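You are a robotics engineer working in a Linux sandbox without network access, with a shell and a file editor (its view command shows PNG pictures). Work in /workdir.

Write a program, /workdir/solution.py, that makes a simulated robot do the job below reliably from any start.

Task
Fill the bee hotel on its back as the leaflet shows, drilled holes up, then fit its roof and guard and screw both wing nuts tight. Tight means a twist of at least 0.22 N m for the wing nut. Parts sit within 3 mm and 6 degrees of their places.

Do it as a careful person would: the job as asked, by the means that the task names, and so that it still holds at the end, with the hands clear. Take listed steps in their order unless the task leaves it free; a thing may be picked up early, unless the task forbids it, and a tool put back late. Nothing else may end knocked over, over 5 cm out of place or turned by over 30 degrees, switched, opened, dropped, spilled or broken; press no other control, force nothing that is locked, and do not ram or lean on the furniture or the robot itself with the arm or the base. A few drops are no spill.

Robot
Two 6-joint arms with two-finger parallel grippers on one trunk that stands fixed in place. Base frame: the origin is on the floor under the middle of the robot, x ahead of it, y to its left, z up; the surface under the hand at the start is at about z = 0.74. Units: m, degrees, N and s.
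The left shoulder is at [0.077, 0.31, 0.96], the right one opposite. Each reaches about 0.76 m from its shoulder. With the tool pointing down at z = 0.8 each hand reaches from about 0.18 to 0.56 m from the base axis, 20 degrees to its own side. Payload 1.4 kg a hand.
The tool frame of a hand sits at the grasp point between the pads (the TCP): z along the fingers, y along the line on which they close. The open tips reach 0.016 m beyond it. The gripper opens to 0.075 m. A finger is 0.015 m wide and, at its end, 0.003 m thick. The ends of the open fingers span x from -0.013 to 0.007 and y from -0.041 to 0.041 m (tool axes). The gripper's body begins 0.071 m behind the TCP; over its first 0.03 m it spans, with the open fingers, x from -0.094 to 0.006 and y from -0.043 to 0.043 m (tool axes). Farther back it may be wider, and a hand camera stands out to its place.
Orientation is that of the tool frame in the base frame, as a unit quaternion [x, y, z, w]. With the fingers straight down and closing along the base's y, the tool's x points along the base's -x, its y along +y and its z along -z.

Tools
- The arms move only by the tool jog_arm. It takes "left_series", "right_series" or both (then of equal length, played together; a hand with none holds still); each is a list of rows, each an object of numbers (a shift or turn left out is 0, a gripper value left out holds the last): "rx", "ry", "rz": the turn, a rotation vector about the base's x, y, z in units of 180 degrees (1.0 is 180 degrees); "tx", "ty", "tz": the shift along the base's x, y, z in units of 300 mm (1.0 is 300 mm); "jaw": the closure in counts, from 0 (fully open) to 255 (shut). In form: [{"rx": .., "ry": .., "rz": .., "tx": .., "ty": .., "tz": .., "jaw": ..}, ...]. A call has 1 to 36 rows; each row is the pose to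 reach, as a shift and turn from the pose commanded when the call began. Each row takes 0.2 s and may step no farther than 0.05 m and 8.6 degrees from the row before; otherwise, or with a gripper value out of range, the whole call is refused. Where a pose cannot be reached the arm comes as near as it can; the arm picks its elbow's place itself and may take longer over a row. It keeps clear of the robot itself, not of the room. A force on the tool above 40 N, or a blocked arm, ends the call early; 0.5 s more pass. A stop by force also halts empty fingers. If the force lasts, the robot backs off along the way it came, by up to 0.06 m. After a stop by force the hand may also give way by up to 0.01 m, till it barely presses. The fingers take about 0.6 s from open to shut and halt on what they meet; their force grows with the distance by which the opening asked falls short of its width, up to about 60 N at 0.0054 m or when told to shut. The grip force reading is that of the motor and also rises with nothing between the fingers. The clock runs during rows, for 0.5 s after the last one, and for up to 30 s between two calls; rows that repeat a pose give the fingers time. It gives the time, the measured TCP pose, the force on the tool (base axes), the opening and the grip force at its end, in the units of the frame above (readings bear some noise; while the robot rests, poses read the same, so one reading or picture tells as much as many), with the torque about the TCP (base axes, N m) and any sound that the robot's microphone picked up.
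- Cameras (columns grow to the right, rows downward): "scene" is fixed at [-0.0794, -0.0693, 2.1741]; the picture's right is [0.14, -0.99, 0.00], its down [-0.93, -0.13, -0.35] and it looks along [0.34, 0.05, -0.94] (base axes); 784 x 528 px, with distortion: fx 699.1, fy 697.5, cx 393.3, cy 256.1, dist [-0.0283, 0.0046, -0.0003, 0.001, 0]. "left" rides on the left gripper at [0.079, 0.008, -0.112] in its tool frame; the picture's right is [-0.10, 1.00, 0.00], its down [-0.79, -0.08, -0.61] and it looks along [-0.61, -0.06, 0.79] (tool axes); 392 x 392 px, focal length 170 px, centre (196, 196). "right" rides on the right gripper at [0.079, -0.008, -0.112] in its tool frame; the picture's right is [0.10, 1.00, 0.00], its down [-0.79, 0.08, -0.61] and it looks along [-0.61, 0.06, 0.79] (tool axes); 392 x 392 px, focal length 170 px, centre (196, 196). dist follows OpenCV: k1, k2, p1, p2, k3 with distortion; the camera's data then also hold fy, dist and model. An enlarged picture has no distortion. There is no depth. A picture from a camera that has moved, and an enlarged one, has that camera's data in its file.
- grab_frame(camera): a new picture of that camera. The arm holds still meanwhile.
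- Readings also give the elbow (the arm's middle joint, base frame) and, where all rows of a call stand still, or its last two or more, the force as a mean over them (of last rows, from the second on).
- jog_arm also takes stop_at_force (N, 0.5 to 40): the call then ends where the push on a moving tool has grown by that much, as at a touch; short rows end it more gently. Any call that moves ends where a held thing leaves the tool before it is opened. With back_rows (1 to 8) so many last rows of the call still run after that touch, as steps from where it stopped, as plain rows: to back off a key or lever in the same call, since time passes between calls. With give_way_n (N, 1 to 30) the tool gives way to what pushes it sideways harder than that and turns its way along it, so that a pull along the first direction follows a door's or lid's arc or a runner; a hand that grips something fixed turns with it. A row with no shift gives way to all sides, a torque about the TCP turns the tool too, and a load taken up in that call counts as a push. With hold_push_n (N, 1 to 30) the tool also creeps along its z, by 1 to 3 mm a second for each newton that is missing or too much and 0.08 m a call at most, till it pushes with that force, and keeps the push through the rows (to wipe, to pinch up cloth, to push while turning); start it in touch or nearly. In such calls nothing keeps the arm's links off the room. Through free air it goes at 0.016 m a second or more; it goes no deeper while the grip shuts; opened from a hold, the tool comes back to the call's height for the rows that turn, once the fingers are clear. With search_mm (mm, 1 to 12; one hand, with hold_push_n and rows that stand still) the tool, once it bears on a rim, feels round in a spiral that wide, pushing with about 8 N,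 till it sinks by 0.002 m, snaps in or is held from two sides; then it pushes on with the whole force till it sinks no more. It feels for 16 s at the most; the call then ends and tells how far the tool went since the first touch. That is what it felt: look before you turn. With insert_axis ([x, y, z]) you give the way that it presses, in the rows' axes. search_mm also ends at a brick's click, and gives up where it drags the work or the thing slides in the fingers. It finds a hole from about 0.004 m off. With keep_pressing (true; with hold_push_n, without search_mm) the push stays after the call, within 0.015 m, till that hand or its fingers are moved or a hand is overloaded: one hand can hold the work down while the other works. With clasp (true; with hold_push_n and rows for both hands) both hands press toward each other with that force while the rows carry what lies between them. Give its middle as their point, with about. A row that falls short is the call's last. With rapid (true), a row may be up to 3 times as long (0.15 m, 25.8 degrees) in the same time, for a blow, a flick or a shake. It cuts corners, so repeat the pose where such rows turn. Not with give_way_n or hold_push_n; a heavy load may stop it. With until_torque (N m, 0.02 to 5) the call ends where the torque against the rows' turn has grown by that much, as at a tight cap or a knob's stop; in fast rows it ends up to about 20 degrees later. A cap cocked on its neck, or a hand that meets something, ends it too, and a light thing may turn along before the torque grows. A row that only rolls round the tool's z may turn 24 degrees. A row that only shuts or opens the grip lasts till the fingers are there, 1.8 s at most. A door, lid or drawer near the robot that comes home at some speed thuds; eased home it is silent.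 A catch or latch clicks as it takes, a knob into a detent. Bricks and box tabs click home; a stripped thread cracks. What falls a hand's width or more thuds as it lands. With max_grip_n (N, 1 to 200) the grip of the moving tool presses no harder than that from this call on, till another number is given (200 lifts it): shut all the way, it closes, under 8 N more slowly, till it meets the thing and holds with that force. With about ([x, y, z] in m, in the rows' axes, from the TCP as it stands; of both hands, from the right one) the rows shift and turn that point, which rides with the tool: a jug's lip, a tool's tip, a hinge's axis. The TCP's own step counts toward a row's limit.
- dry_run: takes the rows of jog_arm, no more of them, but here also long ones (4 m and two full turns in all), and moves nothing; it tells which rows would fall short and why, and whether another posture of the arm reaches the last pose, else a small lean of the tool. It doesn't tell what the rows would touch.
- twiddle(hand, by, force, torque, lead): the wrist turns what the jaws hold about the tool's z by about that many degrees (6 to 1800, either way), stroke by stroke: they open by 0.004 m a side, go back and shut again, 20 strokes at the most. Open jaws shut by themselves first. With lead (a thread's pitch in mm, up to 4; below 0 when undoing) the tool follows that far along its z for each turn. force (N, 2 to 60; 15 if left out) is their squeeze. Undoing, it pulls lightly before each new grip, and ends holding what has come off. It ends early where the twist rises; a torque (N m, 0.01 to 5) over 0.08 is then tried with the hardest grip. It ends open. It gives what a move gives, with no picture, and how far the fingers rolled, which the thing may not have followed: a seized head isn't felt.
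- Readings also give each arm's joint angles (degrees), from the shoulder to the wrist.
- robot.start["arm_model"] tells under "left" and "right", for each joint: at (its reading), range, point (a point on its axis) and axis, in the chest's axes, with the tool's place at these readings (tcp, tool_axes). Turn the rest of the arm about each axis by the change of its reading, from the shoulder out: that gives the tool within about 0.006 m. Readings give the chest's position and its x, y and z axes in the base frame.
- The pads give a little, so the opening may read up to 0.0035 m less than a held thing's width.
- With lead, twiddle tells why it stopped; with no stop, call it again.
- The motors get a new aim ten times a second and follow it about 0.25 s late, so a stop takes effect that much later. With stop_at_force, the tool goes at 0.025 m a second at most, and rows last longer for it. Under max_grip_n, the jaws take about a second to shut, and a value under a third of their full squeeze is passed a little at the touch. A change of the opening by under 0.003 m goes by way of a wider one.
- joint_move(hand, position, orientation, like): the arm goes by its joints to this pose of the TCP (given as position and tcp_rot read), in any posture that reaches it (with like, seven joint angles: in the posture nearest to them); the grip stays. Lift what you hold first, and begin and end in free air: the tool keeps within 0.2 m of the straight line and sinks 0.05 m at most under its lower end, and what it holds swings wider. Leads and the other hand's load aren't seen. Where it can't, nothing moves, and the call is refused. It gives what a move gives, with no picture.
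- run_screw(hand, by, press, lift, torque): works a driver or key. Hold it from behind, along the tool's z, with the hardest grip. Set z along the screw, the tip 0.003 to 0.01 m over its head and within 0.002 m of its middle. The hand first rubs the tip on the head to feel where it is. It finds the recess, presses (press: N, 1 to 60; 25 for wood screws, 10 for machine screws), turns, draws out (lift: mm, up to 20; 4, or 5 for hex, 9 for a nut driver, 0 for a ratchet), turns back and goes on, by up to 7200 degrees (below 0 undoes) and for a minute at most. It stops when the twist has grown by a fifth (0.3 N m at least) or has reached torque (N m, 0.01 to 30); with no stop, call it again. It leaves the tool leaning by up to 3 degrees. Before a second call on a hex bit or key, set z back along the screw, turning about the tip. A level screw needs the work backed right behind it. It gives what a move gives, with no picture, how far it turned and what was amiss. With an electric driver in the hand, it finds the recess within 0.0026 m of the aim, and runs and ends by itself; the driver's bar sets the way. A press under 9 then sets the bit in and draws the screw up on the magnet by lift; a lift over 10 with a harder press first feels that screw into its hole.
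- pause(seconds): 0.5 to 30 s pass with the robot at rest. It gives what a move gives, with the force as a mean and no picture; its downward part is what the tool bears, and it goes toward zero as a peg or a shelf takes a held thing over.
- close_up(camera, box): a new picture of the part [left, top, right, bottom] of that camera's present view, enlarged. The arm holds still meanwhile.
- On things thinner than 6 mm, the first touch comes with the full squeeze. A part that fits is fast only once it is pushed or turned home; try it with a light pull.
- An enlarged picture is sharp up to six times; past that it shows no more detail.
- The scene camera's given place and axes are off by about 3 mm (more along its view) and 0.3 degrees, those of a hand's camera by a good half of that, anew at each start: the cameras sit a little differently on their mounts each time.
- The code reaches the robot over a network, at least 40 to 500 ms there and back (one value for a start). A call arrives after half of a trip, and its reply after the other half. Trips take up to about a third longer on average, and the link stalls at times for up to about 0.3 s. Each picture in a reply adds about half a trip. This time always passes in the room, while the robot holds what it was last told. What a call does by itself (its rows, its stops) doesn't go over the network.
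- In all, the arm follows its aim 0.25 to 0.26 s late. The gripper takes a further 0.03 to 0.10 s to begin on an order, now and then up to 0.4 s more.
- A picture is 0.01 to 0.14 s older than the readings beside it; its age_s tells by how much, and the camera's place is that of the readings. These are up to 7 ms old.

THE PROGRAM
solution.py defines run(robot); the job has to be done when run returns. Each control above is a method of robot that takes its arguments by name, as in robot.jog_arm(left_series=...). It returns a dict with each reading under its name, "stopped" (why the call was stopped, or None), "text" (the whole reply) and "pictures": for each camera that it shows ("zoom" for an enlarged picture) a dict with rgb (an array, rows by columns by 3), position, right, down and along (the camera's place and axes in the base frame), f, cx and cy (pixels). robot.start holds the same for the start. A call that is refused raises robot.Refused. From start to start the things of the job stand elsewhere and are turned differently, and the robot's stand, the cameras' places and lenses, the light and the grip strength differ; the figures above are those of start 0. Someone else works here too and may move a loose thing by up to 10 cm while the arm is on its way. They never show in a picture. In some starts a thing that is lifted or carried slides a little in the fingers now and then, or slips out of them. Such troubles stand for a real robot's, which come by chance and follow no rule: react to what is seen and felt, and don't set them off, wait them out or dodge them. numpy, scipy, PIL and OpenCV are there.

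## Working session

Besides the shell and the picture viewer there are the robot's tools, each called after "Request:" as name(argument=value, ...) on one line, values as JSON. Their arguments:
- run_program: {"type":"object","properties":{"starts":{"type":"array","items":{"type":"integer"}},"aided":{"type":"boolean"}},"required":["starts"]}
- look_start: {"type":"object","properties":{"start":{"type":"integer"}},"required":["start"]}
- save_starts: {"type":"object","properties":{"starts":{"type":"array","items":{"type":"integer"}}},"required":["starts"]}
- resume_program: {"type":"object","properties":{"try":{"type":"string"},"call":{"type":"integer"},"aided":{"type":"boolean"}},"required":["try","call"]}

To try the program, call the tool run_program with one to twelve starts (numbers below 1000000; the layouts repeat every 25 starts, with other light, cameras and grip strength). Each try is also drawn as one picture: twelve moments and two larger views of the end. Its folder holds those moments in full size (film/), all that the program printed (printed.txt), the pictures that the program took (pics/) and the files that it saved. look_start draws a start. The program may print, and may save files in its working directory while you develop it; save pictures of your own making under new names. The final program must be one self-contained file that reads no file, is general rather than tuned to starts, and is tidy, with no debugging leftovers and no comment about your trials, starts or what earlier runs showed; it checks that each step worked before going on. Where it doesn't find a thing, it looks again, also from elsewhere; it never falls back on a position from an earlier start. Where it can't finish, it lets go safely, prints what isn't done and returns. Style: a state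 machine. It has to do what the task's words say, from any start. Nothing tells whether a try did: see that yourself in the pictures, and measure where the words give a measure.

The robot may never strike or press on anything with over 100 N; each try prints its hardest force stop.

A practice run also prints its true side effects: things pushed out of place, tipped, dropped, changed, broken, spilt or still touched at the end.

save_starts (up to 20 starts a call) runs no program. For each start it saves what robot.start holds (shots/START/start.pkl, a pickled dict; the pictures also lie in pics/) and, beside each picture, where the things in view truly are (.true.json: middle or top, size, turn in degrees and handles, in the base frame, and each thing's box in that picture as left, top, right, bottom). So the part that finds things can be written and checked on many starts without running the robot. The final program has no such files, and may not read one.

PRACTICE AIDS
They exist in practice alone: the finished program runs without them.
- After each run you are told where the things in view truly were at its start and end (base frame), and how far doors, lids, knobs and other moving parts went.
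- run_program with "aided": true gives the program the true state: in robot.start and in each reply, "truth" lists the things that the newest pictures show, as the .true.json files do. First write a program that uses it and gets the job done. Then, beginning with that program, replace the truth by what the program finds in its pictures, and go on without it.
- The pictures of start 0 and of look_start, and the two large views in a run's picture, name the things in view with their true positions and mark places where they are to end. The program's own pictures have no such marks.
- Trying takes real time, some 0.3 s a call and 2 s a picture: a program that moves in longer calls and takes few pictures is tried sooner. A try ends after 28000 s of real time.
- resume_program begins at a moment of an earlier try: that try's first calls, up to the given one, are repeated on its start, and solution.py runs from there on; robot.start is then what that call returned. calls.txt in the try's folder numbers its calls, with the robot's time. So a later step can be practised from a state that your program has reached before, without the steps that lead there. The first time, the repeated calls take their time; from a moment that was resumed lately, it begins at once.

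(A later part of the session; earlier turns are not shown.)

```bash
cd /workdir; cat src/things.py exp/devrun.py exp/replay.py exp/ov.py exp/sub.py
```

```text
from shape import *

TABLE, TRAY = 0.74, 0.748
LENGTH = 0.058
RIM, FLOOR, PEG_TOP, STUD_TOP, STUD_X = 0.072, 0.012, 0.038, 0.094, 0.0786
CANE_PEGS = [(-0.0365 + i * 0.0212, -0.031 + j * 0.0135) for j in (1, -1) for i in (1, 0, -1)]
TUBE_PEGS = [(0.0365 + i * 0.016, 0.031 + j * 0.01325) for j in (1, -1) for i in (1, -1)]
LUG_TOP, LEDGE = 0.0587, 0.0055
GUARD_PLATE = 0.007
TRAY_HALF = (0.16, 0.15)
TABLE_FRONT, TABLE_LEFT, TABLE_RIGHT = -0.207, 0.368, -0.962


def case_shape():
    s = Shape(0.005)
    outer, inner, groove, half = (0.085, 0.074), (0.0691, 0.0583), (0.0741, 0.0632), 0.0046
    s.box(-outer[0], outer[0], -outer[1], outer[1], 0, FLOOR, False)
    for a in (-1, 1):
        s.box(a * groove[0], a * outer[0], -outer[1], outer[1], 0, RIM, False)
        s.box(-outer[0], outer[0], a * groove[1], a * outer[1], 0, RIM, False)
        for b in (-1, 1):
            s.box(a * inner[0], a * outer[0], b * half, b * outer[1], 0, RIM, False)
            s.box(a * half, a * outer[0], b * inner[1], b * outer[1], 0, RIM, False)
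            s.path([(a * x, b * y) for x, y in ((groove[0], 0), (groove[0], half), (inner[0], half), inner,
                                                (half, inner[1]), (half, groove[1]), (0, groove[1]))], RIM)
            s.line((a * outer[0], b * outer[1], 0), (a * outer[0], b * outer[1], RIM))
            s.line((a * inner[0], b * half, FLOOR), (a * inner[0], b * half, RIM))
            s.line((a * half, b * inner[1], FLOOR), (a * half, b * inner[1], RIM))
        s.cylinder(a * STUD_X, 0, 0.0029, RIM, STUD_TOP)
        s.prism([(a * 0.017, 0.074), (a * 0.027, 0.074), (a * 0.028, 0.083), (a * 0.0117, 0.083)], 0, LUG_TOP, False)
    for pegs, radius in ((CANE_PEGS, 0.0047), (TUBE_PEGS, 0.0082)):
        for x, y in pegs:
            s.cylinder(x, y, radius, FLOOR, PEG_TOP - 0.0008)
            s.ring(x, y, PEG_TOP, radius - 0.0009)
    s.box(0.0353, 0.0377, -inner[1], -0.005, FLOOR, 0.032, False)
    for z in (0, RIM):
        s.path([(a * outer[0], b * outer[1]) for a, b in ((1, 1), (-1, 1), (-1, -1), (1, -1), (1, 1))], z)
    return s


def divider_shape(half, notch_up):
    s, t, n = Shape(), 0.0039, 0.0047
    edge, root, back = (LENGTH, LENGTH - 0.0292, 0) if notch_up else (0, 0.0292, LENGTH)
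    outline = [(-half, back), (half, back), (half, edge), (n, edge), (n, root), (-n, root), (-n, edge), (-half, edge)]
    s.plate(outline, t)
    s.box(-half, half, -t, t, root, back, False)
    for a in (-1, 1):
        s.box(a * n, a * half, -t, t, 0, LENGTH, False)
    return s


def pipe_shape(radius, bore):
    s = Shape(0.003)
    s.cylinder(0, 0, radius, 0, LENGTH)
    for z, inward in ((0, 0.0005), (LENGTH, -0.0005)):
        s.ring(0, 0, z + inward, radius - 0.0002)
        s.ring(0, 0, z, bore)
    return s


def block_shape():
    s = Shape()
    s.box(-0.0144, 0.0144, -0.0254, 0.0254, 0, LENGTH)
    return s


def log_shape():
    s = Shape()
    s.cylinder(0, 0, 0.025, 0, LENGTH)
    for z in (0.0003, LENGTH - 0.0003):
        s.ring(0, 0, z, 0.0248)
    return s


ROOF_FOOT, ROOF_APEX, ROOF_BOARD, ROOF_TOP = 0.0868, 0.0461, 0.0092, 0.0865


def roof_shape():
    s = Shape(0.005)
    s.prism([(-ROOF_FOOT, 0), (ROOF_FOOT, 0), (0, ROOF_APEX)], 0, 0.06)
    s.prism([(-0.0103, 0), (-0.0157, -0.009), (0.0157, -0.009), (0.0103, 0)], 0, 0.06)
    out = unit([ROOF_APEX, ROOF_FOOT])
    end = vec(0.0983, ROOF_APEX * (1 - 0.0983 / ROOF_FOOT))
    for a in (-1, 1):
        s.prism([(0, ROOF_APEX), end * (a, 1), (end + out * ROOF_BOARD) * (a, 1),
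                 (0, ROOF_APEX + ROOF_BOARD / out[1])], 0, ROOF_TOP)
    return s


def guard_shape():
    s = Shape(0.005)
    outer, inner, bar = (0.0868, 0.0719), (0.0712, 0.0602), 0.009
    for z in (0, GUARD_PLATE):
        s.path([(a * outer[0], b * outer[1]) for a, b in ((1, 1), (-1, 1), (-1, -1), (1, -1), (1, 1))], z)
        for b in (-1, 1):
            s.path([(a * inner[0], b * y) for a, y in ((1, bar), (-1, bar), (-1, inner[1]), (1, inner[1]), (1, bar))], z)
    for a in (-1, 1):
        s.box(a * inner[0], a * outer[0], -outer[1], outer[1], 0, GUARD_PLATE, False)
        s.box(-outer[0], outer[0], a * inner[1], a * outer[1], 0, GUARD_PLATE, False)
        s.ring(a * STUD_X, 0, GUARD_PLATE, 0.0035)
    s.box(-outer[0], outer[0], -bar, bar, 0, GUARD_PLATE, False)
    s.box(-0.0287, 0.0287, -0.0056, 0.0056, GUARD_PLATE, 0.0223)
    return s


def nut_shape():
    s = Shape(0.002)
    s.cylinder(0, 0, 0.0072, 0, 0.0115)
    for z in (0, 0.0115):
        s.ring(0, 0, z, 0.0071)
        s.ring(0, 0, z, 0.0036)
    for a in (-1, 1):
        wing = [(a * x, z) for x, z in ((0.0072, 0.0028), (0.0119, 0.0043), (0.0177, 0.0127), (0.0162, 0.0203),
                                        (0.0114, 0.0203), (0.0072, 0.0115))]
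        s.plate(wing, 0.0016)
        s.solid([(x, y, z) for x, z in wing for y in (-0.0016, 0.0016)])
    return s


def tray_shape():
    s = Shape(0.006)
    s.box(-TRAY_HALF[0], TRAY_HALF[0], -TRAY_HALF[1], TRAY_HALF[1], 0, TRAY - TABLE)
    for x, radius, row in ((-0.119, 0.004, np.arange(-0.121, 0.12, 0.048)), (-0.053, 0.007, np.arange(-0.063, 0.12, 0.058))):
        for y in row:
            s.cylinder(x, y, radius, 0.008, 0.018)
            s.ring(x, y, 0.018, radius)
    for x in (0.08, 0.135):
        for y in (0.01, 0.09):
            s.box(x - 0.011, x + 0.011, y - 0.009, y + 0.009, 0.008, 0.018, False)
    s.path([(0.25, TABLE_LEFT), (TABLE_FRONT, TABLE_LEFT), (TABLE_FRONT, -0.3)], 0)
    return s


def board_shape():
    s = Shape(0.006)
    s.box(-TRAY_HALF[0], TRAY_HALF[0], -TRAY_HALF[1], TRAY_HALF[1], 0, TRAY - TABLE)
    for y in (-0.047, 0.113):
        s.box(-0.103, -0.001, y - 0.005, y + 0.005, 0.008, 0.017)
    for x in (-0.103, -0.025):
        s.cylinder(x, -0.113, 0.002, 0.008, 0.018)
    return s


def leaflet_shape():
    s = Shape(0.008)
    s.solid([(x, y, z) for x, z in ((0, 0), (0.149, 0.26), (0.17, 0)) for y in (-0.21, 0.21)])
    s.line((0, -0.21, 0.003), (0, 0.21, 0.003))
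    for y in (-0.21, 0.21):
        s.line((0, y, 0.003), (0.149, y, 0.26))
    return s


FINGER = ((0.016, -0.005, 0.0045, 0.0022), (-0.015, -0.029, 0.007, 0.0068), (-0.06, -0.08, 0.009, 0.024))


@functools.lru_cache(None)
def hand_shape(gap_mm):
    """The fingers, each a thin tip on a thick root, and the gripper's body, in the tool frame."""
    s = Shape()
    for side in (-1, 1):
        for pair in zip(FINGER, FINGER[1:]):
            s.solid([(x, side * (gap_mm / 2000 + y), z) for z, x0, x1, thick in pair for x in (x0, x1) for y in (0, thick)])
    s.box(-0.094, 0.009, -0.06, 0.06, -0.2, -0.061, False)
    return s


@functools.lru_cache(None)
def hand_spheres(gap_mm, camera_side):
    """Balls that fill the hand, as rows of x, y, z and radius in the tool frame."""
    rows, table = [], np.array(FINGER)[::-1].T
    for z in (0.0147, 0.01, 0.004, -0.003, -0.011, -0.02, -0.03, -0.042, -0.054):
        x0, x1, thick = (np.interp(z, table[0], column) for column in table[1:])
        for x in np.linspace(x0 + thick / 2, x1 - thick / 2, round((x1 - x0) / max(0.004, 1.2 * thick)) + 1):
            rows += [(x, side * (gap_mm / 2000 + thick / 2), z, thick / 2) for side in (-1, 1)]
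    rows += [(x, y, -0.076, 0.02) for x in (-0.08, -0.056, -0.032, -0.008) for y in (-0.032, -0.011, 0.011, 0.032)]
    rows += [(-0.08, 0, -0.103, 0.018)] + [(x, 0, -0.128, 0.01) for x in (0.01, 0.035, 0.06)]
    rows += [(-0.044, 0, z, 0.04) for z in (-0.11, -0.14, -0.17, -0.2, -0.24)]
    return np.array(rows + [(0.087, camera_side * 0.008, -0.124, 0.019)])


def trunk_shape():
    s = Shape()
    s.box(-0.3, 0.155, -0.435, 0.435, 0.6, 0.89, False)
    for y in (-0.3, 0.3):
        s.cylinder(0.06, y, 0.065, 0.885, 1.025)
    return s
# development wrapper: logs, overlays, state pickles, resume
import os; os.environ['OMP_NUM_THREADS']='1'; os.environ['OPENBLAS_NUM_THREADS']='1'
import sys; sys.path[:0]=['/workdir/src','/workdir/exp']
import pickle,time,glob,fcntl,traceback,functools
import job as J, scout as S, handle as H, kinds as K, arm as A, find as F, planner as P, fit as FT
from job import *
from rec import Rec,calls
cv2.setNumThreads(1); np.set_printoptions(precision=1,suppress=True,linewidth=200)
KINDS={k.name:k for k in vars(K).values() if isinstance(k,Kind)}
OBJ={('kind',n):k for n,k in KINDS.items()}; OBJ.update({('shape',n):k.shape for n,k in KINDS.items()}); OBJ.update({('place',i):p for i,p in enumerate(PLACES)})
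IDS={id(o):k for k,o in OBJ.items()}
class Pk(pickle.Pickler):
    def persistent_id(s,o): return ('robot',0) if o is G.robot else IDS.get(id(o))
class Up(pickle.Unpickler):
    def persistent_load(s,k): return G.robot if k[0]=='robot' else OBJ[tuple(k)]
class G: robot=None; log=None; job=None; view=None; base=0; pics=True; fits=[]
def mm(d): return np.round(d*np.repeat([1000,57.3],3),1)
def log(*a): print(*a,file=G.log,flush=True)
def clock(): return max(a.reply['clock'] for a in G.job.crew.arms)
def ncall(): return G.base+G.robot.n
def draw(v,bodies,others=(),scale=1.5,col=(0,255,255)):
    im=cv2.resize(v.rgb,None,fx=scale,fy=scale,interpolation=cv2.INTER_CUBIC)
    for b in bodies:
        try: Pt,_,_=visible_edges(v,b,[o for o in others if o is not b])
        except Exception: continue
        for u in v.project(apply(b.T,Pt)): cv2.circle(im,(int((u[0]+.5)*scale*16-8),int((u[1]+.5)*scale*16-8)),12,col,-1,cv2.LINE_AA,4)
    return im
def snap(tag,v,bodies,others=()):
    if G.pics: cv2.imwrite('ov/%04d_%s.jpg'%(ncall(),tag),draw(v,bodies,others)[...,::-1],[1,88])
def where(t): return '%s (%.3f %.3f %.3f) yaw %.0f tilt %.0f'%(t.kind.name,*t.middle,heading(t.T[:,0]),angle_between(t.T[:3,2],Z))
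def wrap_(cls,name):
    def deco(f):
        orig=getattr(cls,name); setattr(cls,name,lambda *a,**k:f(orig,*a,**k))
    return deco
@wrap_(Arm,'view')
def _(o,s,d): G.view=o(s,d); return G.view
def _fit(*a,**k): f=FT.fit_edges(*a,**k); G.fits.append(f); G.fits=G.fits[-30:]; return f
S.fit_edges=_fit
@wrap_(Scout,'glance')
def _(o,s,arm,t):
    T=t.T; r=o(s,arm,t); f=G.fits[-1]; log('    glance',ncall(),'q%.2f'%f.quality,mm(difference(f.T,T))); snap('glance',G.view,[f],s.world.solids(t)); return r
@wrap_(Scout,'see_hotel')
def _(o,s,arm):
    t=s.world.landmark(); T=t.T; r=o(s,arm); f=G.fits[-1]; G.hotel='hotel %d q%.2f %s'%(ncall(),f.quality,mm(difference(f.T,T)))
    if not arm.load or not r: log('    '+G.hotel)
    snap('hotel',G.view,[f],s.world.solids(t)+arm.held()); return r
@wrap_(Scout,'see_load')
def _(o,s,arm):
    T=arm.load.gripped; r=o(s,arm); b=arm.held()[0]; rel=G.job.release; e=''
    if rel is not None and rel.place:
        c=s.world.one(CASE).T; foot=b.middle-b.T[:3,2]*np.sign(b.T[2,2])*b.shape.half[2]; want=apply(rel.place.T,b.shape.middle*(1,1,0))
        e='foot %s'%((apply(inv(c),foot)-want)*1000)
    log('   ',getattr(G,'hotel',''),'load q%.2f'%r,mm(difference(arm.load.T,T)),'SLID' if arm.load.gripped is not T else '',e); G.hotel=''; snap('load',G.view,[b],s.world.solids()); return r
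@wrap_(Scout,'see_part')
def _(o,s,arm,t,*a):
    f=o(s,arm,t,*a); log('    part',ncall(),'q%.2f'%f.quality,mm(difference(f.T,t.T))); snap('part',G.view,[f],s.world.solids(t)); return f
@wrap_(Finder,'again')
def _(o,s,t,*a):
    f=o(s,t,*a); log('    again',ncall(),'q%.2f'%f.quality,len(s.views),mm(np.r_[f.middle-t.middle,difference(f.T,t.T)[3:]]))
    for k,v in enumerate(s.views[:3] if len(s.views)<9 else []): snap('again%d'%k,v,[f])
    return f
@wrap_(Scout,'add')
def _(o,s,finder,w):
    before=list(s.world.things); t0=time.process_time(); o(s,finder,w)
    log('    found',', '.join('%s(%.3f %.3f t%.0f q%.2f)'%(t.kind.name.split()[-1],*t.middle[:2],angle_between(t.T[:3,2],Z),t.quality) for t in s.world.things if t not in before or t.kind in FIXED[1:] and len(finder.views)>9),'missing',{k.name:n for k,n in s.world.missing(w).items()},'%.0fs'%(time.process_time()-t0))
    if G.pics:
        p=finder.plan(TRAY+.03); im=np.clip((p.colour**2-.02)*300,0,255).astype(np.uint8)
        for t in s.world.known():
            for u in ((apply(t.T,t.shape.points)[:,:2]-p.low)/p.cell).astype(int): cv2.circle(im,(int(u[1]),int(u[0])),0,(0,255,255))
        cv2.imwrite('ov/%04d_plan.jpg'%ncall(),im[::-1,::-1,::-1])
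_cal=S.calibrate
def cal(f):
    r=_cal(f)
    if len({x.arm for x in f})>1: log('    calib',r[1],*[(a.side,a.offsets,a.shift*1000) for a in G.job.crew.arms])
    return r
S.calibrate=cal
@wrap_(Job,'plan')
def _(o,s,things):
    t0=time.process_time(); t=o(s,things)
    if t is None: log('    plan NONE')
    elif s.state is State.INSPECT or t.thing is not s.thing:
        rel=t.release; log('    plan',t.arm.side[0],where(t.thing),'r%.2f lean %.0f skew %.0f gap %.0f ->'%(norm((t.thing.middle-ARM_BASE[t.arm.side])[:2]),lean_of(t.T),math.degrees(norm(difference(t.hand,t.grip.T)[3:])),t.gap*1e3),'place' if rel.place else 'spot (%.2f %.2f) yaw %.0f tilt %.0f'%(*rel.T[:2,3],heading(rel.T[:,0]),angle_between(rel.T[:3,2],Z)),'lean %.0f cost %.1f %.1fs'%(lean_of(rel.T@t.grip.T),t.cost,time.process_time()-t0))
    return t
@wrap_(Handler,'grasp')
def _(o,s,t):
    e=mm(difference(t.arm.T,t.T))
    try: o(s,t)
    finally: log('    grasp',ncall(),e,'gap %.1f of %.1f'%(t.arm.gap*1e3,t.grip.width*1e3),'sag',t.arm.sag)
@wrap_(Handler,'lower')
def _(o,s,arm,line,top,goal):
    G.trace=[]; G.line=(line,goal)
    try: r=o(s,arm,line,top,goal)
    finally: G.line=None
    log('    lower',ncall(),'goal %.0f'%(goal*1e3),'ok' if r else 'STUCK',' '.join(G.trace)); return r
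G.line=None
for nm in ('glide','wiggle'):
    def mk(nm):
        def f(o,s,*a,**k):
            o(s,*a,**k)
            if G.line:
                line,goal=G.line; c=G.job.world.one(CASE).T; b=s.load.thing.shape; pt=np.r_[b.middle[:2],b.middle[2]-b.half[2]*np.sign((s.T@s.load.T)[2,2])]
                d=c[:3,:3].T@(apply(s.T@s.load.T,pt)-apply(line(goal)@s.load.T,pt))*1000; G.trace.append('%s(%.1f %.1f %.0f)'%('w' if nm=='wiggle' else '',d[0],d[1],d[2]+goal*1000))
        return f
    wrap_(Arm,nm)(mk(nm))
@wrap_(Handler,'tighten')
def _(o,s,arm):
    q=arm.q[5]; n=ncall(); G.tw=[]; r=o(s,arm); log('    tighten',n,r,'q6 %.0f -> %.0f'%(q,arm.q[5]),' '.join(G.tw)); G.tw=None; return r
G.tw=None
@wrap_(Arm,'push')
def _(o,s,f,t=0.0):
    o(s,f,t)
    if G.tw is not None and t: G.tw.append('%.2f'%(MIRROR[s.side]*(s.aim-s.sag-s.q)[5]*STIFFNESS[5]))
@wrap_(Arm,'read')
def _(o,s,r):
    o(s,r)
    if G.log and r is not G.robot.start:
        for l in r['text'].split('\n'):
            if any(w in l for w in ('sound','heard','stopped','out of reach')): log('      !',ncall(),l[:170])
@wrap_(Job,'setback')
def _(o,s,t): log('  SETBACK',ncall(),type(t).__name__,t); return o(s,t)
@wrap_(Finder,'sole')
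def _(o,s,*a): hold_lock(s); return o(s,*a)
G.lock=None
def hold_lock(finder):
    if len(finder.views)>9 and G.lock is None: G.lock=open('/tmp/lock%d'%(os.getpid()%2),'w'); fcntl.flock(G.lock,fcntl.LOCK_EX)
class Stop(Exception): pass
def load_state(name,n):
    return Up(open('/workdir/runs/%s/st/%04d.pkl'%(name,n),'rb')).load()
def main(robot,resume=None,stop=None,edit=None):
    G.robot=Rec(robot); G.log=open('log.txt','w'); os.makedirs('ov',exist_ok=True); os.makedirs('st',exist_ok=True)
    if resume: G.job=load_state(*resume); G.base=resume[1]
    else: G.job=Job(G.robot)
    if edit: edit(G.job)
    last=[None]
    def enter(name):
        def f(o,s):
            if G.lock: G.lock.close(); G.lock=None
            if last[0]!=ncall(): last[0]=ncall(); Pk(open('st/%04d.pkl'%ncall(),'wb')).dump(s)
            if name!='choose' or True: log('%s %d t%.0f cpu%.0f #%d'%(name.upper(),ncall(),clock(),time.process_time(),len(PLACES)-len(s.places)))
            if stop and stop(s) or os.path.exists('/workdir/STOP') or os.path.exists('STOP'): raise Stop
            return o(s)
        return f
    for st in State:
        if st is not State.END: wrap_(Job,st.name.lower())(enter(st.name.lower()))
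    try: G.job.run()
    except Stop: print('stopped')
    except Exception: log(traceback.format_exc()); print(traceback.format_exc()[-500:])
    log('END',ncall(),'t%.0f cpu%.0f'%(clock(),time.process_time()))
from devrun import *
import devrun
from ana import sheet
np.set_printoptions(precision=1,suppress=True,linewidth=200)
class Replay:
    class Refused(Exception): pass
    def __init__(s,name,n):
        f=open('/workdir/runs/%s/calls.pkl'%name,'rb'); s.C=[]
        while True:
            try: s.C.append(pickle.load(f))
            except Exception: break
        s.start=s.C[0][2]; s.C=[c for c in s.C if c[0]!='note']; s.base=min(int(x[:4]) for x in os.listdir('/workdir/runs/%s/st'%name)); s.n=n
    def __getattr__(s,name):
        def call(**kw):
            c=s.C[s.n-s.base]; s.n+=1
            assert c[0]==name,(name,c[0],s.n); return c[2]
        return call
def state(name,n):
    G.robot=Replay(name,n); G.job=load_state(name,n); G.log=sys.stdout; G.pics=False; return G.job
def seek(j,n):
    """bring the arms' readings to just before call n (1-based)"""
    R=G.robot
    for k in range(R.n,n-1):
        c=R.C[k-R.base]
        if 'left_position' in c[2]:
            for a in j.crew.arms:
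                if c[0]!='jog_arm' or a.side+'_series' in c[1]: lg,G.log=G.log,None; a.read(c[2]); G.log=lg
    R.n=n-1
import sys,glob,cv2,numpy as np
run=sys.argv[1]; size=int(sys.argv[2]); cols=int(sys.argv[3]); ims=[]
for a in sys.argv[4:]:
    r=run
    if ':' in a: r,a=a.split(':')
    n,_,tag=a.partition('_')
    for f in sorted(glob.glob('/workdir/runs/%s/ov/%04d_%s*.jpg'%(r,int(n),tag))):
        im=cv2.imread(f); k=size/max(im.shape[:2]); im=cv2.resize(im,None,fx=k,fy=k,interpolation=cv2.INTER_AREA); cv2.putText(im,f.split('/')[-1][:-4],(3,14),0,.5,(0,255,255),1); ims.append(im)
h=max(i.shape[0] for i in ims); w=max(i.shape[1] for i in ims); W=np.zeros((h*((len(ims)+cols-1)//cols),w*min(cols,len(ims)),3),np.uint8)
for k,i in enumerate(ims): W[k//cols*h:k//cols*h+i.shape[0],k%cols*w:k%cols*w+i.shape[1]]=i
cv2.imwrite('/workdir/v/a.png',W)
def sub(f,*pairs):
    f='/workdir/'+f; s=open(f).read()
    for a,b in zip(pairs[::2],pairs[1::2]):
        assert s.count(a)>=1,(f,a)
        s=s.replace(a,b)
    open(f,'w').write(s)
```

```bash
cd /workdir; cat src/find.py src/geom.py src/calib.py
```

```text
from plan import *

FIELD = (vec(0.17, -0.74), vec(0.87, 0.74))
LEVEL_STEP = TRAY - TABLE
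VIEW_SLACK = 0.0015


class Thing(Body):
    """One of the things on the table, where it was last seen. A fitted part has its seat in the case's frame."""

    def __init__(self, kind, T, quality=1.0):
        super().__init__(kind.shape, T)
        self.kind, self.quality, self.seat = kind, quality, None

    @property
    def support(self):
        """The height at which a piece of the hotel rests."""
        return TABLE if self.seat is None else TABLE + self.seat[2, 3]


@functools.lru_cache(None)
def outline(kind, posture):
    """What shows from above at a posture's level, from the middle: its sides (points and directions) and its faces."""
    R, _, level = kind.postures[posture]
    T = kind.resting(R, 0, 0, 0)
    eye = apply(inv(T), 50 * Z)
    points, tangents = kind.shape.edges(eye)
    keep = (kind.shape.entry(eye, points, -0.0003) >= 1) & (np.abs(tangents @ R[2]) < 0.5)
    points, tangents = apply(T, points[keep]), tangents[keep] @ R.T
    keep = np.abs(points[:, 2] - level) < 0.0095
    points, angles = points[keep], np.degrees(np.arctan2(tangents[keep, 1], tangents[keep, 0]))
    lengthwise = np.abs(wrap(angles, 180)) < 45
    sides = [lengthwise, ~lengthwise]
    if kind.shape.radius < 0.05:
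        sides = [side & (way * points[:, 1 - k] > 0) for k, side in enumerate(sides) for way in (-1, 1)]
    steps = np.linspace(-kind.shape.radius, kind.shape.radius, 45)
    grid = np.stack([*(a.ravel() for a in np.meshgrid(steps, steps)), np.full(len(steps) ** 2, max(level - 0.004, 0.001))], 1)
    grid = grid[(Body(kind.shape, T).distance(grid) < 0) & (np.linalg.norm(grid[:, None] - points, axis=2).min(1) < 0.02)]
    return [(some(points[side], 80), some(angles[side], 80)) for side in sides if side.any()], some(grid, 40)


def best_views(views, body, others, count):
    """The sharpest pictures of a body, each from a place of its own."""
    probes = apply(body.T, some(body.shape.points, 20))
    ranked = []
    for view in views:
        sight = body.middle - view.eye
        uv = view.project(probes)
        inside = ((uv > 0) & (uv < view.size)).all(1).mean()
        if inside > 0.2:
            ranked.append((inside ** 3 * math.sqrt(view.f) * -sight[2] / norm(sight) ** 3, view))
    ranked = sorted(ranked, key=lambda entry: -entry[0])[:4 * count]
    ranked = sorted(((worth * view.shows(probes, others).mean() ** 2, view) for worth, view in ranked), key=lambda entry: -entry[0])
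    chosen = []
    for worth, view in ranked:
        if worth > 0.2 / count * ranked[0][0] and all(norm(view.eye - other.eye) > 0.02 for other in chosen):
            chosen.append(view)
    return chosen[:count]


def overlap(a, b, depth=0.003):
    """Whether two bodies take the same room."""
    if norm(a.middle - b.middle) > a.shape.radius + b.shape.radius:
        return False
    return any(other.distance(np.vstack([apply(one.T, one.shape.points), one.middle])).min() < -depth
               for one, other in ((a, b), (b, a)))


def tint_seen(views, thing, others):
    """How far the thing's surface shows the tint of its kind."""
    shares = []
    for view in views:
        points = apply(thing.T, visible_edges(view, thing, others)[0])
        if len(points) > 4:
            u, v = view.project(thing.middle + 0.75 * (points - thing.middle)).astype(int).T
            shares.append(tint_share(view.tone[v.clip(0, view.size[1] - 1).astype(int), u.clip(0, view.size[0] - 1).astype(int)],
                                     thing.kind.tint).mean())
    return float(np.mean(shares)) if shares else 0.0


class Finder:
    """Finds things in a set of pictures: outlines laid on plans suggest places, edge fits confirm them."""

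    def __init__(self, views, low=FIELD[0], high=FIELD[1], cell=0.0015):
        self.views, self.low, self.high, self.cell, self.plans = views, low, high, cell, {}

    def plan(self, z):
        step = round((z - TABLE - 0.002) / LEVEL_STEP)
        if step not in self.plans:
            self.plans[step] = Plan(self.views, TABLE + 0.002 + step * LEVEL_STEP, self.low, self.high, self.cell)
        return self.plans[step]

    def open_ground(self, plan, kind, support, known):
        """1 where the thing's middle may be when it rests at this height, else 0."""
        ground = np.ones(plan.x.shape, np.float32)
        inside = np.full(plan.x.shape, -1.0)
        for thing in known:
            if thing.kind not in (BENCH, BOARD):
                plan.blank(ground, thing)
                continue
            x, y, _ = np.moveaxis(thing.local(np.stack([plan.x, plan.y, plan.x], -1)), -1, 0)
            inside = np.maximum(inside, np.minimum(TRAY_HALF[0] - np.abs(x), TRAY_HALF[1] - np.abs(y)))
            if thing.kind is BENCH:
                front, left = {LEAFLET: (0.2, TABLE_LEFT), BOARD: (TABLE_FRONT + 0.17, -0.45)}.get(kind, (TABLE_FRONT, TABLE_LEFT))
                ground[(x < front - 0.005) | (y > left) | (y < TABLE_RIGHT)] = 0
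        return ground * (inside > -0.6 * kind.shape.radius if support == TRAY else inside < 0.3 * kind.shape.radius)

    def suggestions(self, kind, known, count, supports=(TABLE, TRAY)):
        """For each posture the poses at which the outline is met best, on all its sides."""
        found = []
        for posture, (R, yaws, level) in enumerate(kind.postures):
            sides, faces = outline(kind, posture)
            here = []
            for support in supports if kind.shape.radius < 0.15 else (TABLE,):
                plan = self.plan(support + level)
                along = functools.lru_cache(None)(plan.along)
                tint = None if kind.tint is None else plan.tinted(kind.tint)
                best, which = np.full(plan.x.shape, -1, np.float32), np.zeros(plan.x.shape, np.float32)
                for yaw in yaws:
                    spin = turn(Z, yaw).T
                    scores = [plan.mean_over([along(round((a + yaw) / 12) * 12 % 180) for a in angles], points @ spin)
                              for points, angles in sides]
                    score = (sum(scores) / len(scores) + functools.reduce(np.minimum, scores)) / 2
                    if tint is not None:
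                        score += 0.5 * plan.mean_over([tint] * len(faces), faces @ spin)
                    which[score > best] = yaw
                    best = np.maximum(best, score)
                here += [(score, kind.resting(turn(Z, which[at]) @ R, *plan.place(at)[:2], support))
                         for score, at in peaks(best * self.open_ground(plan, kind, support, known), 0.008 / self.cell, count) if score > 0]
            found += sorted(here, key=lambda entry: -entry[0])[:count]
        return found

    def confirm(self, kind, T, known, leans=False):
        """The thing as the sharpest pictures show it near this pose: flat on what is under it, or else tilted."""
        guess = Body(kind.shape, T)
        solid = [thing for thing in known if thing.kind not in (BENCH, BOARD)]
        fixed = kind in (BENCH, BOARD, LEAFLET)
        views = best_views(self.views, guess, solid, 8 if fixed else 4)
        if len(views) < 2:
            return Thing(kind, T, 0.0)
        reach = min(0.008, 0.2 * kind.shape.radius)
        top = vec(*guess.middle[:2], guess.corners[:, 2].max())

        def fitted(start, up, tilt):
            prior = spread(0.008, up, tilt, 8, pivot=top - T[:3, 3])
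            fit = fit_edges(views, kind.shape, start, prior, reach, solid, slack=VIEW_SLACK)
            return fit_edges(views, kind.shape, start, prior, reach, solid, fit.T, VIEW_SLACK) if fit.quality > 0.4 else fit

        best = fitted(T, 0.0007, 0.3)
        if not fixed and best.quality > 0.3:
            tilts = [turn(turn(Z, way) @ X, 13) for way in range(0, 360, 60) if leans]
            tilted = max((fitted(turned(best.T, R, top), 0.004, 6) for R in [np.eye(3)] + tilts), key=lambda fit: fit.quality)
            if tilted.quality > best.quality + 0.06:
                best = tilted
        thing = Thing(kind, best.T, best.quality * min(1.0, best.seen / 0.5))
        if kind.tint is not None and kind.shape.radius < 0.05:
            thing.quality += 0.6 * (min(tint_seen(views, thing, solid), 0.8) - 0.7)
        return thing

    def sole(self, kind, known, count=5):
        """The best match for a large thing of which there is just one."""
        found = [(score, self.confirm(kind, T, known)) for score, T in self.suggestions(kind, known, count)]
        return max(found, key=lambda entry: entry[0] + entry[1].quality, default=(0, None))[1]

    def again(self, thing, known, hotel=()):
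        """The best match for a thing that was seen near here before. A piece of the hotel takes the others along."""
        def confirmed(T, leans):
            riders = [Thing(part.kind, T @ inv(thing.T) @ part.T) for part in hotel if part is not thing]
            return self.confirm(thing.kind, T, known + riders, leans)

        found = [confirmed(thing.T, False)]
        if found[0].quality < 0.72:
            for _, T in self.suggestions(thing.kind, known, 3, (thing.support,) if hotel else (TABLE, TRAY)):
                reversed_ = hotel and T[:3, 0] @ thing.T[:3, 0] < 0
                found.append(confirmed(T @ pose(turn(Z, 180)) if reversed_ else T, thing.kind in DRILLED))
        return max(found, key=lambda match: match.quality)

    def small(self, wanted, known):
        """Up to the wanted number of each kind. Clear matches come first and then hide the doubtful ones."""
        found = []
        for least, more in ((0.74, 3), (0.64, 6), (0.54, 10)):
            candidates = []
            for kind, count in wanted.items():
                missing = count - sum(thing.kind is kind for thing in found)
                tried = []
                for _, T in self.suggestions(kind, known + found, 2 * missing + more) if missing else ():
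                    guess = Body(kind.shape, T)
                    if not any(norm((guess.middle - other.middle)[:2]) < 0.005 and T[2, 2] == other.T[2, 2] for other in tried):
                        tried.append(guess)
                        leans = kind in (BLOCK, LOG) and more > 3 and len(tried) <= missing + 3
                        candidates.append(self.confirm(kind, T, known + found, leans))
            for thing in sorted(candidates, key=lambda thing: -thing.quality):
                if (thing.quality > least and sum(other.kind is thing.kind for other in found) < wanted[thing.kind]
                        and not any(overlap(thing, other) for other in known + found if other.kind not in (BENCH, BOARD))):
                    found.append(thing)
        return found
import math
import numpy as np
import cv2

X, Y, Z = np.eye(3)


def vec(*a):
    return np.array(a, float)


def unit(v):
    v = np.asarray(v, float)
    return v / max(np.linalg.norm(v), 1e-12)


def norm(v):
    return float(np.linalg.norm(v))


def cross(a, b):
    return np.array([a[1] * b[2] - a[2] * b[1], a[2] * b[0] - a[0] * b[2], a[0] * b[1] - a[1] * b[0]])


def wrap(angle, period=360.0):
    return (angle + period / 2) % period - period / 2


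def excess(value, limit, scale):
    """A cost that is zero up to the limit and one at `scale` beyond it."""
    return (np.maximum(value - limit, 0) / scale) ** 2


def some(rows, most):
    return rows[np.linspace(0, len(rows) - 1, min(most, len(rows))).astype(int)]


def rot(v):
    """Rotation matrix of a rotation vector in radians."""
    return cv2.Rodrigues(np.array(v, float))[0]


def turn(axis, degrees):
    return rot(unit(axis) * math.radians(degrees))


def rotvec(R):
    s = vec(R[2, 1] - R[1, 2], R[0, 2] - R[2, 0], R[1, 0] - R[0, 1]) / 2
    n, c = norm(s), (np.trace(R) - 1) / 2
    if c < -0.99:
        return cv2.Rodrigues(np.ascontiguousarray(R))[0].ravel()
    return s * (math.atan2(n, c) / n) if n > 1e-12 else s


def angle_between(a, b):
    return math.degrees(math.atan2(norm(cross(a, b)), float(np.dot(a, b))))


def heading(v):
    return math.degrees(math.atan2(v[1], v[0]))


def pose(R=None, p=None):
    T = np.eye(4)
    if R is not None:
        T[:3, :3] = R
    if p is not None:
        T[:3, 3] = p
    return T


def inv(T):
    return pose(T[:3, :3].T, -T[:3, :3].T @ T[:3, 3])


def apply(T, points):
    return np.asarray(points, float) @ T[:3, :3].T + T[:3, 3]


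def carried(poses, points):
    """The points as each of many poses places them."""
    return np.asarray(points, float) @ np.swapaxes(poses[..., :3, :3], -1, -2) + poses[..., None, :3, 3]


def placed(T, spheres):
    return np.column_stack([apply(T, spheres[:, :3]), spheres[:, 3]])


def shifted(T, d):
    step = np.zeros((*np.shape(d)[:-1], 4, 4))
    step[..., :3, 3] = d
    return T + step


def turned(T, R, about):
    return pose(R @ T[:3, :3], about + R @ (T[:3, 3] - about))


def levelled(T, z):
    return pose(turn(Z, heading(T[:, 0])), (*T[:2, 3], z))


def nudged(T, d):
    """T shifted by d[:3] and turned about its own origin by d[3:], both in the outer frame."""
    return pose(rot(d[3:]) @ T[:3, :3], T[:3, 3] + d[:3])


def difference(A, B):
    """The nudge that takes B to A."""
    return np.concatenate([A[:3, 3] - B[:3, 3], rotvec(A[:3, :3] @ B[:3, :3].T)])


def between(A, B, s):
    return nudged(A, difference(B, A) * s)


def orthonormal(M):
    U, _, Vt = np.linalg.svd(M)
    return U @ Vt


def quat_matrix(q):
    x, y, z, w = unit(q)
    return np.array([[1 - 2 * (y * y + z * z), 2 * (x * y - z * w), 2 * (x * z + y * w)],
                     [2 * (x * y + z * w), 1 - 2 * (x * x + z * z), 2 * (y * z - x * w)],
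                     [2 * (x * z - y * w), 2 * (y * z + x * w), 1 - 2 * (x * x + y * y)]])


def matrix_quat(R):
    v = rotvec(R)
    a = norm(v)
    return np.append(unit(v) * math.sin(a / 2), math.cos(a / 2))


DOWN = np.diag([-1.0, 1.0, -1.0])


def tool_axes(azimuth, lean, roll=0.0):
    """Fingers lean by `lean` from straight down toward `azimuth`; `roll` turns the hand about them."""
    return turn(Z, azimuth) @ turn(Y, -lean) @ turn(Z, roll) @ DOWN
from arm import *

USUAL_POSTURE = vec(0, 25, 80, 75, 90, 0)
ERROR_SPREAD = vec(0.7, 0.4, 0.4, 2.2, 1.6, 2.0, 0.003, 0.003, 0.002, 0.0013, 0.0013, 0.0013, 0.002, 0.002, 0.002)
CASE_SPREAD = vec(0.05, 0.05, 0.002, 10)
POSE_NOISE = np.repeat([0.0005, math.radians(0.08)], 3)


class Sighting:
    """The case as one picture showed it, kept in the camera's own frame."""

    def __init__(self, arm, view, fit):
        self.arm, self.q, self.seen = arm, arm.q.copy(), inv(view.T) @ fit.T
        covariance = 1.5 * np.linalg.inv(fit.information + np.eye(6)) + np.diag(POSE_NOISE ** 2)
        self.weight = np.linalg.cholesky(np.linalg.inv(covariance)).T

    @property
    def case(self):
        return self.arm.tool(self.q) @ nudged(self.arm.camera, self.arm.mount) @ self.seen


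def calibrate(sightings):
    """Set the arms' errors so that all sightings agree on one level case. Gives its pose and each sighting's misfit."""
    arms = list(dict.fromkeys(s.arm for s in sightings))
    first = sightings[0].case

    def adopt(x):
        for arm, errors in zip(arms, x[4:].reshape(len(arms), -1) * ERROR_SPREAD):
            arm.offsets, drift, arm.mount = np.split(errors, [6, 9])
            swing = forward(arm.side, USUAL_POSTURE + arm.offsets) - forward(arm.side, USUAL_POSTURE)
            arm.shift = drift - swing[:3, 3]
        own = x[:4] * CASE_SPREAD
        return pose(turn(Z, heading(first[:, 0]) + own[3]), vec(*first[:2, 3], TABLE) + own[:3])

    def misses(x):
        case = adopt(x)
        return np.array([s.weight @ difference(s.case, case) for s in sightings])

    x = np.zeros(4 + len(arms) * len(ERROR_SPREAD))
    for step in range(6):
        r = misses(x)
        trust = np.repeat(1 / (1 + (r * r).mean(1) / (4 if step > 1 else 1e4)), 6)
        J = np.stack([(misses(x + 1e-4 * e) - r).ravel() / 1e-4 for e in np.eye(len(x))], 1)
        x -= np.linalg.solve(J.T @ (J * trust[:, None]) + np.eye(len(x)), J.T @ (trust * r.ravel()) + x)
    return adopt(x), np.sqrt((misses(x) ** 2).mean(1))


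def viewpoint(arm, point, distance, lean, side=0.0, roll=0.0):
    """Joint angles from which the camera has the point well in view, leaning further out where reach asks for it."""
    azimuth = heading(point - ARM_BASE[arm.side])
    for more in range(0, 50, 5):
        R = turn(turn(Z, azimuth) @ X, side) @ tool_axes(azimuth, lean + more, roll)
        q = arm.joints(pose(R, point - R @ (arm.camera[:3, 3] + distance * unit([-0.17, 0, 1]))))
        if joint_margin(q) > 4:
            return q
    return None
```

```bash
cd /workdir; cat runs/026_start7/log.txt | cut -c1-230 | sed -n 1,200p | tail -60; cat src/shape.py
```

```text
CALIBRATE 0 t0 cpu1 #0
    calib [0.8 0.8 1.1 0.9 1.1 0.7 1.8 1.2 1.1 0.6 1.1 1.8] ('left', array([-0.5, -0.1,  0.1,  0.6, -0.5, -2.3]), array([ 2.4, -1.3, -1. ])) ('right', array([-0.8,  0.3,  0.1,  2.9, -1. , -2. ]), array([12.8,  1.4, -1.1]))
SURVEY 31 t83 cpu15 #0
    again 112 q0.86 60 [-0.8  0.4 -0.4  0.1  0.1  0.1]
    found tray(0.420 0.241 t1 q0.49), leaflet(0.724 -0.048 t0 q0.93), board(0.422 -0.358 t1 q0.55), guard(0.440 -0.221 t10 q0.89), roof(0.576 -0.444 t1 q0.86), cane(0.556 -0.108 t0 q0.92), cane(0.450 0.292 t0 q0.91), tube(0.680 0.
CHOOSE 112 t177 cpu61 #0
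    plan l long divider (0.554 0.293 0.777) yaw 90 tilt 0 r0.49 lean 0 skew 0 gap 30 -> place lean 0 cost 0.8 0.2s
INSPECT 112 t177 cpu61 #0
    again 116 q0.91 2 [0.7 1.7 0.1 0.1 0.2 0.3]
    plan l long divider (0.555 0.295 0.777) yaw 90 tilt 0 r0.50 lean 0 skew 0 gap 30 -> place lean 0 cost 0.8 0.0s
PICK 116 t216 cpu62 #0
    glance 119 q0.72 [ 0.4 -1.6 -0.1 -0.4 -0.7 -0. ]
    grasp 122 [-1.6  1.2 -1.8  0.2  0.3  0.1] gap 7.4 of 7.8 sag [ 0.  -0.   0.6 -0.2  0.1 -0. ]
CARRY 122 t228 cpu62 #0
    hotel 124 q0.79 [ 1.1 -1.1  1.7 -0.3 -0.3 -0.3] load q0.84 [-0.4 -0.5  7.2 -0.7  1.3 -0. ] SLID foot [-0.3 -3.9 97.5]
    hotel 127 q0.78 [-0.2  0.1 -0.2  0.   0.1 -0. ] load q0.84 [-0.1  0.   0.4 -0.2  0.1  0.1]  foot [-1.2 -1.3 86. ]
    hotel 130 q0.79 [-0.2 -0.1 -0.1 -0.   0.1  0. ] load q0.88 [ 0.   0.   0.4 -0.3  0.2  0.1]  foot [-2.   1.2 88.4]
    hotel 133 q0.80 [ 0.1  0.1  0.1  0.  -0.1  0. ] load q0.93 [-7.3  0.1  1.6 -0.4 -5.3 -0.2] SLID foot [ 7.8  0.8 89.3]
    hotel 136 q0.78 [ 1.   1.1  0.3  0.1 -0.   0.1] load q0.92 [ 0.2  0.1  0.1 -0.1  0.  -0. ]  foot [ 0.4 -0.2 88.8]
    lower 143 goal 0 STUCK (0.2 -0.2 72) (0.6 0.8 64) w(0.4 -0.2 65) w(-0.0 -0.3 64) (0.9 -1.5 89)
  SETBACK 143 Setback the long divider did not go in
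RECOVER 143 t269 cpu63 #0
CARRY 144 t270 cpu63 #0
    hotel 146 q0.78 [-0.9 -0.8  0.1 -0.   0.  -0.1] load q0.94 [-0.   0.  -0.  -0.1  0.  -0.1]  foot [ 0.5 -0.4 98.3]
    hotel 149 q0.78 [-0.4  0.1 -0.2  0.1  0.1 -0. ] load q0.93 [ 0.1  0.   0.1 -0.1  0.2 -0. ]  foot [ 0.1 -0.1 88.4]
    hotel 152 q0.79 [ 0.1  0.  -0.  -0.  -0.  -0. ] load q0.93 [-0.   0.  -0.  -0.1  0.1 -0.1]  foot [ 0.5 -1.5 88.7]
    hotel 155 q0.79 [ 0.6  0.1 -0.2 -0.   0.   0. ] load q0.94 [ 0.   0.   0.  -0.   0.2 -0. ]  foot [ 0.1 -0.7 88.6]
    hotel 158 q0.78 [-0.7 -0.1 -0.   0.1 -0.1  0. ] load q0.91 [ 0.1  0.1  0.  -0.1  0.2 -0. ]  foot [ 0.7  2.7 91.6]
    lower 165 goal -0 STUCK (-1.9 0.2 73) (-2.0 1.2 64) w(-2.2 1.5 64) w(-3.1 2.3 64) (-1.6 -0.2 87)
  SETBACK 165 Setback the long divider did not go in
RECOVER 165 t308 cpu64 #0
CARRY 166 t309 cpu65 #0
    hotel 168 q0.79 [ 0.   0.4  0.   0.   0.2 -0. ] load q0.92 [ 0.1  0.1  0.1 -0.1  0.2 -0.1]  foot [  1.    0.1 108.5]
    hotel 171 q0.78 [ 0.6 -0.4  0.2 -0.1 -0.1  0.1] load q0.92 [ 0.2  0.1  0.  -0.1  0.2 -0. ]  foot [-0.9 -0.7 86.3]
    hotel 174 q0.78 [-0.7 -0.4 -0.   0.  -0.1 -0.1] load q0.90 [ 0.2  0.1  0.  -0.1  0.3 -0. ]  foot [-0.6  1.2 89.3]
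    hotel 177 q0.79 [ 1.4  1.1  0.2 -0.   0.1  0.2] load q0.90 [ 0.2  0.1  0.  -0.1  0.3 -0.1]  foot [-0.4 -0.5 90. ]
    hotel 180 q0.78 [-0.3 -0.1  0.1  0.  -0.1  0. ] load q0.94 [ 0.1  0.   0.  -0.1  0.2 -0. ]  foot [ 0.7  0.6 88.2]
    lower 187 goal -0 STUCK (-0.4 -0.6 73) (-0.5 -0.3 64) w(-1.2 -0.6 64) w(-0.7 -0.1 64) (1.1 -0.6 89)
  SETBACK 187 Setback the long divider did not go in
RECOVER 187 t347 cpu66 #0
END 187 t347 cpu66
from geom import *
import functools
from scipy.spatial import ConvexHull


class Shape:
    """The model of a thing: convex solids that hide and collide, and the edges that show in a picture."""

    def __init__(self, spacing=0.004):
        self.spacing = spacing
        self.hulls, self.barrels, self.starts = [], [], []
        self.planes = np.zeros((0, 4))
        self.points, self.tangents = np.zeros((0, 3)), np.zeros((0, 3))
        self.corners, self.middle, self.half, self.radius = np.zeros((0, 3)), np.zeros(3), np.zeros(3), 0.0

    def _steps(self, length, least=2):
        n = max(least, int(length / self.spacing + 0.37))
        return (np.arange(n) + 0.5) / n

    def _add(self, points, tangents):
        self.points = np.vstack([self.points, points])
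        self.tangents = np.vstack([self.tangents, np.broadcast_to(tangents, np.shape(points))])

    def line(self, a, b):
        a, b = np.array(a, float), np.array(b, float)
        self._add(a + np.outer(self._steps(norm(b - a)), b - a), unit(b - a))

    def path(self, corners, z):
        for a, b in zip(corners, corners[1:]):
            self.line((*a, z), (*b, z))

    def ring(self, x, y, z, radius):
        a = self._steps(2 * math.pi * radius, 10) * 2 * math.pi
        c, s = np.cos(a), np.sin(a)
        self._add(np.stack([x + radius * c, y + radius * s, np.full_like(a, z)], 1), np.stack([-s, c, 0 * a], 1))

    def plate(self, outline, half):
        """The edges of a flat piece whose outline is given in x and z."""
        for (xa, za), (xb, zb) in zip(outline, outline[1:] + outline[:1]):
            self.line((xa, -half, za), (xa, half, za))
            for y in (-half, half):
                self.line((xa, y, za), (xb, y, zb))

    def solid(self, corners):
        self.hulls.append(np.array(corners, float))
        planes = ConvexHull(self.hulls[-1]).equations
        self.starts.append(len(self.planes))
        self.planes = np.vstack([self.planes, planes[np.unique(np.round(planes, 5), axis=0, return_index=True)[1]]])
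        self.corners = np.vstack(self.hulls)
        self.half = np.ptp(self.corners, axis=0) / 2
        self.middle = self.corners.min(0) + self.half
        self.radius = float(np.linalg.norm(self.corners - self.middle, axis=1).max())

    def spheres(self):
        """Its outer corners and balls that fill it, as rows of x, y, z and radius."""
        step = max(0.008, self.radius / 7)
        low, high = self.corners.min(0), self.corners.max(0)
        axes = [np.linspace(a + min(step, b - a) / 2, b - min(step, b - a) / 2, round((b - a) / step + 0.5)) for a, b in zip(low, high)]
        grid = np.stack(np.meshgrid(*axes), -1).reshape(-1, 3)
        grid = grid[self.distance(grid) < 0]
        balls = np.column_stack([grid, np.minimum((grid - low).min(1), (high - grid).min(1)).clip(0, step / 2)])
        outer = some(self.corners[ConvexHull(self.corners).vertices], 32)
        return np.vstack([balls, np.column_stack([outer, np.zeros(len(outer))])])

    def prism(self, outline, z0, z1, edges=True):
        self.solid([(x, y, z) for x, y in outline for z in (z0, z1)])
        if edges:
            for z in (z0, z1):
                self.path(list(outline) + [outline[0]], z)
            for x, y in outline:
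                self.line((x, y, z0), (x, y, z1))

    def box(self, x0, x1, y0, y1, z0, z1, edges=True):
        self.prism([(x0, y0), (x1, y0), (x1, y1), (x0, y1)], z0, z1, edges)

    def cylinder(self, x, y, radius, z0, z1):
        sides = 16 if radius > 0.0085 else 8
        self.prism([(x + radius * math.cos(a), y + radius * math.sin(a))
                    for a in np.arange(sides) * 2 * math.pi / sides], z0, z1, False)
        self.barrels.append((x, y, radius, z0 + (z1 - z0) * self._steps(z1 - z0)))

    def edges(self, eye):
        """Edge points and their directions as seen from the eye, in the thing's own frame."""
        points, tangents = [self.points], [self.tangents]
        for x, y, radius, heights in self.barrels:
            toward = math.atan2(eye[1] - y, eye[0] - x)
            half = math.acos(min(1.0, radius / max(math.hypot(eye[0] - x, eye[1] - y), 1e-9)))
            for a in (toward - half, toward + half):
                points.append(np.stack([np.full_like(heights, x + radius * math.cos(a)),
                                        np.full_like(heights, y + radius * math.sin(a)), heights], 1))
                tangents.append(np.tile(Z, (len(heights), 1)))
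        return np.vstack(points), np.vstack(tangents)

    def distance(self, points):
        """Lower bound of each point's distance to the thing, below zero inside it."""
        return np.maximum.reduceat(self.planes[:, :3] @ points.T + self.planes[:, 3:], self.starts).min(0)

    def entry(self, eye, points, grow=0.0):
        """Where each line of sight first enters the thing: 0 at the eye, 1 at the point, inf if never."""
        at_eye = (self.planes[:, :3] @ eye + self.planes[:, 3] - grow)[:, None].astype(np.float32)
        slope = (self.planes[:, :3] @ (points - eye).T).astype(np.float32)
        slope[slope == 0] = 1e-12
        t = -at_eye / slope
        enter = np.maximum.reduceat(np.where(slope < 0, t, 0), self.starts)
        leave = np.minimum.reduceat(np.where(slope > 0, t, np.inf), self.starts)
        return np.where(enter < leave, enter, np.inf).min(0)


class Body:
    """A shape at a pose."""

    def __init__(self, shape, T):
        self.shape, self.T = shape, T

    @property
    def middle(self):
        return apply(self.T, self.shape.middle)

    @property
    def corners(self):
        return apply(self.T, self.shape.corners)

    def local(self, points):
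        return (points - self.T[:3, 3]) @ self.T[:3, :3]

    def distance(self, points):
        return self.shape.distance(self.local(points))

    def hides(self, eye, points, grow):
        return self.shape.entry(self.local(eye), self.local(points), grow) < 1
```

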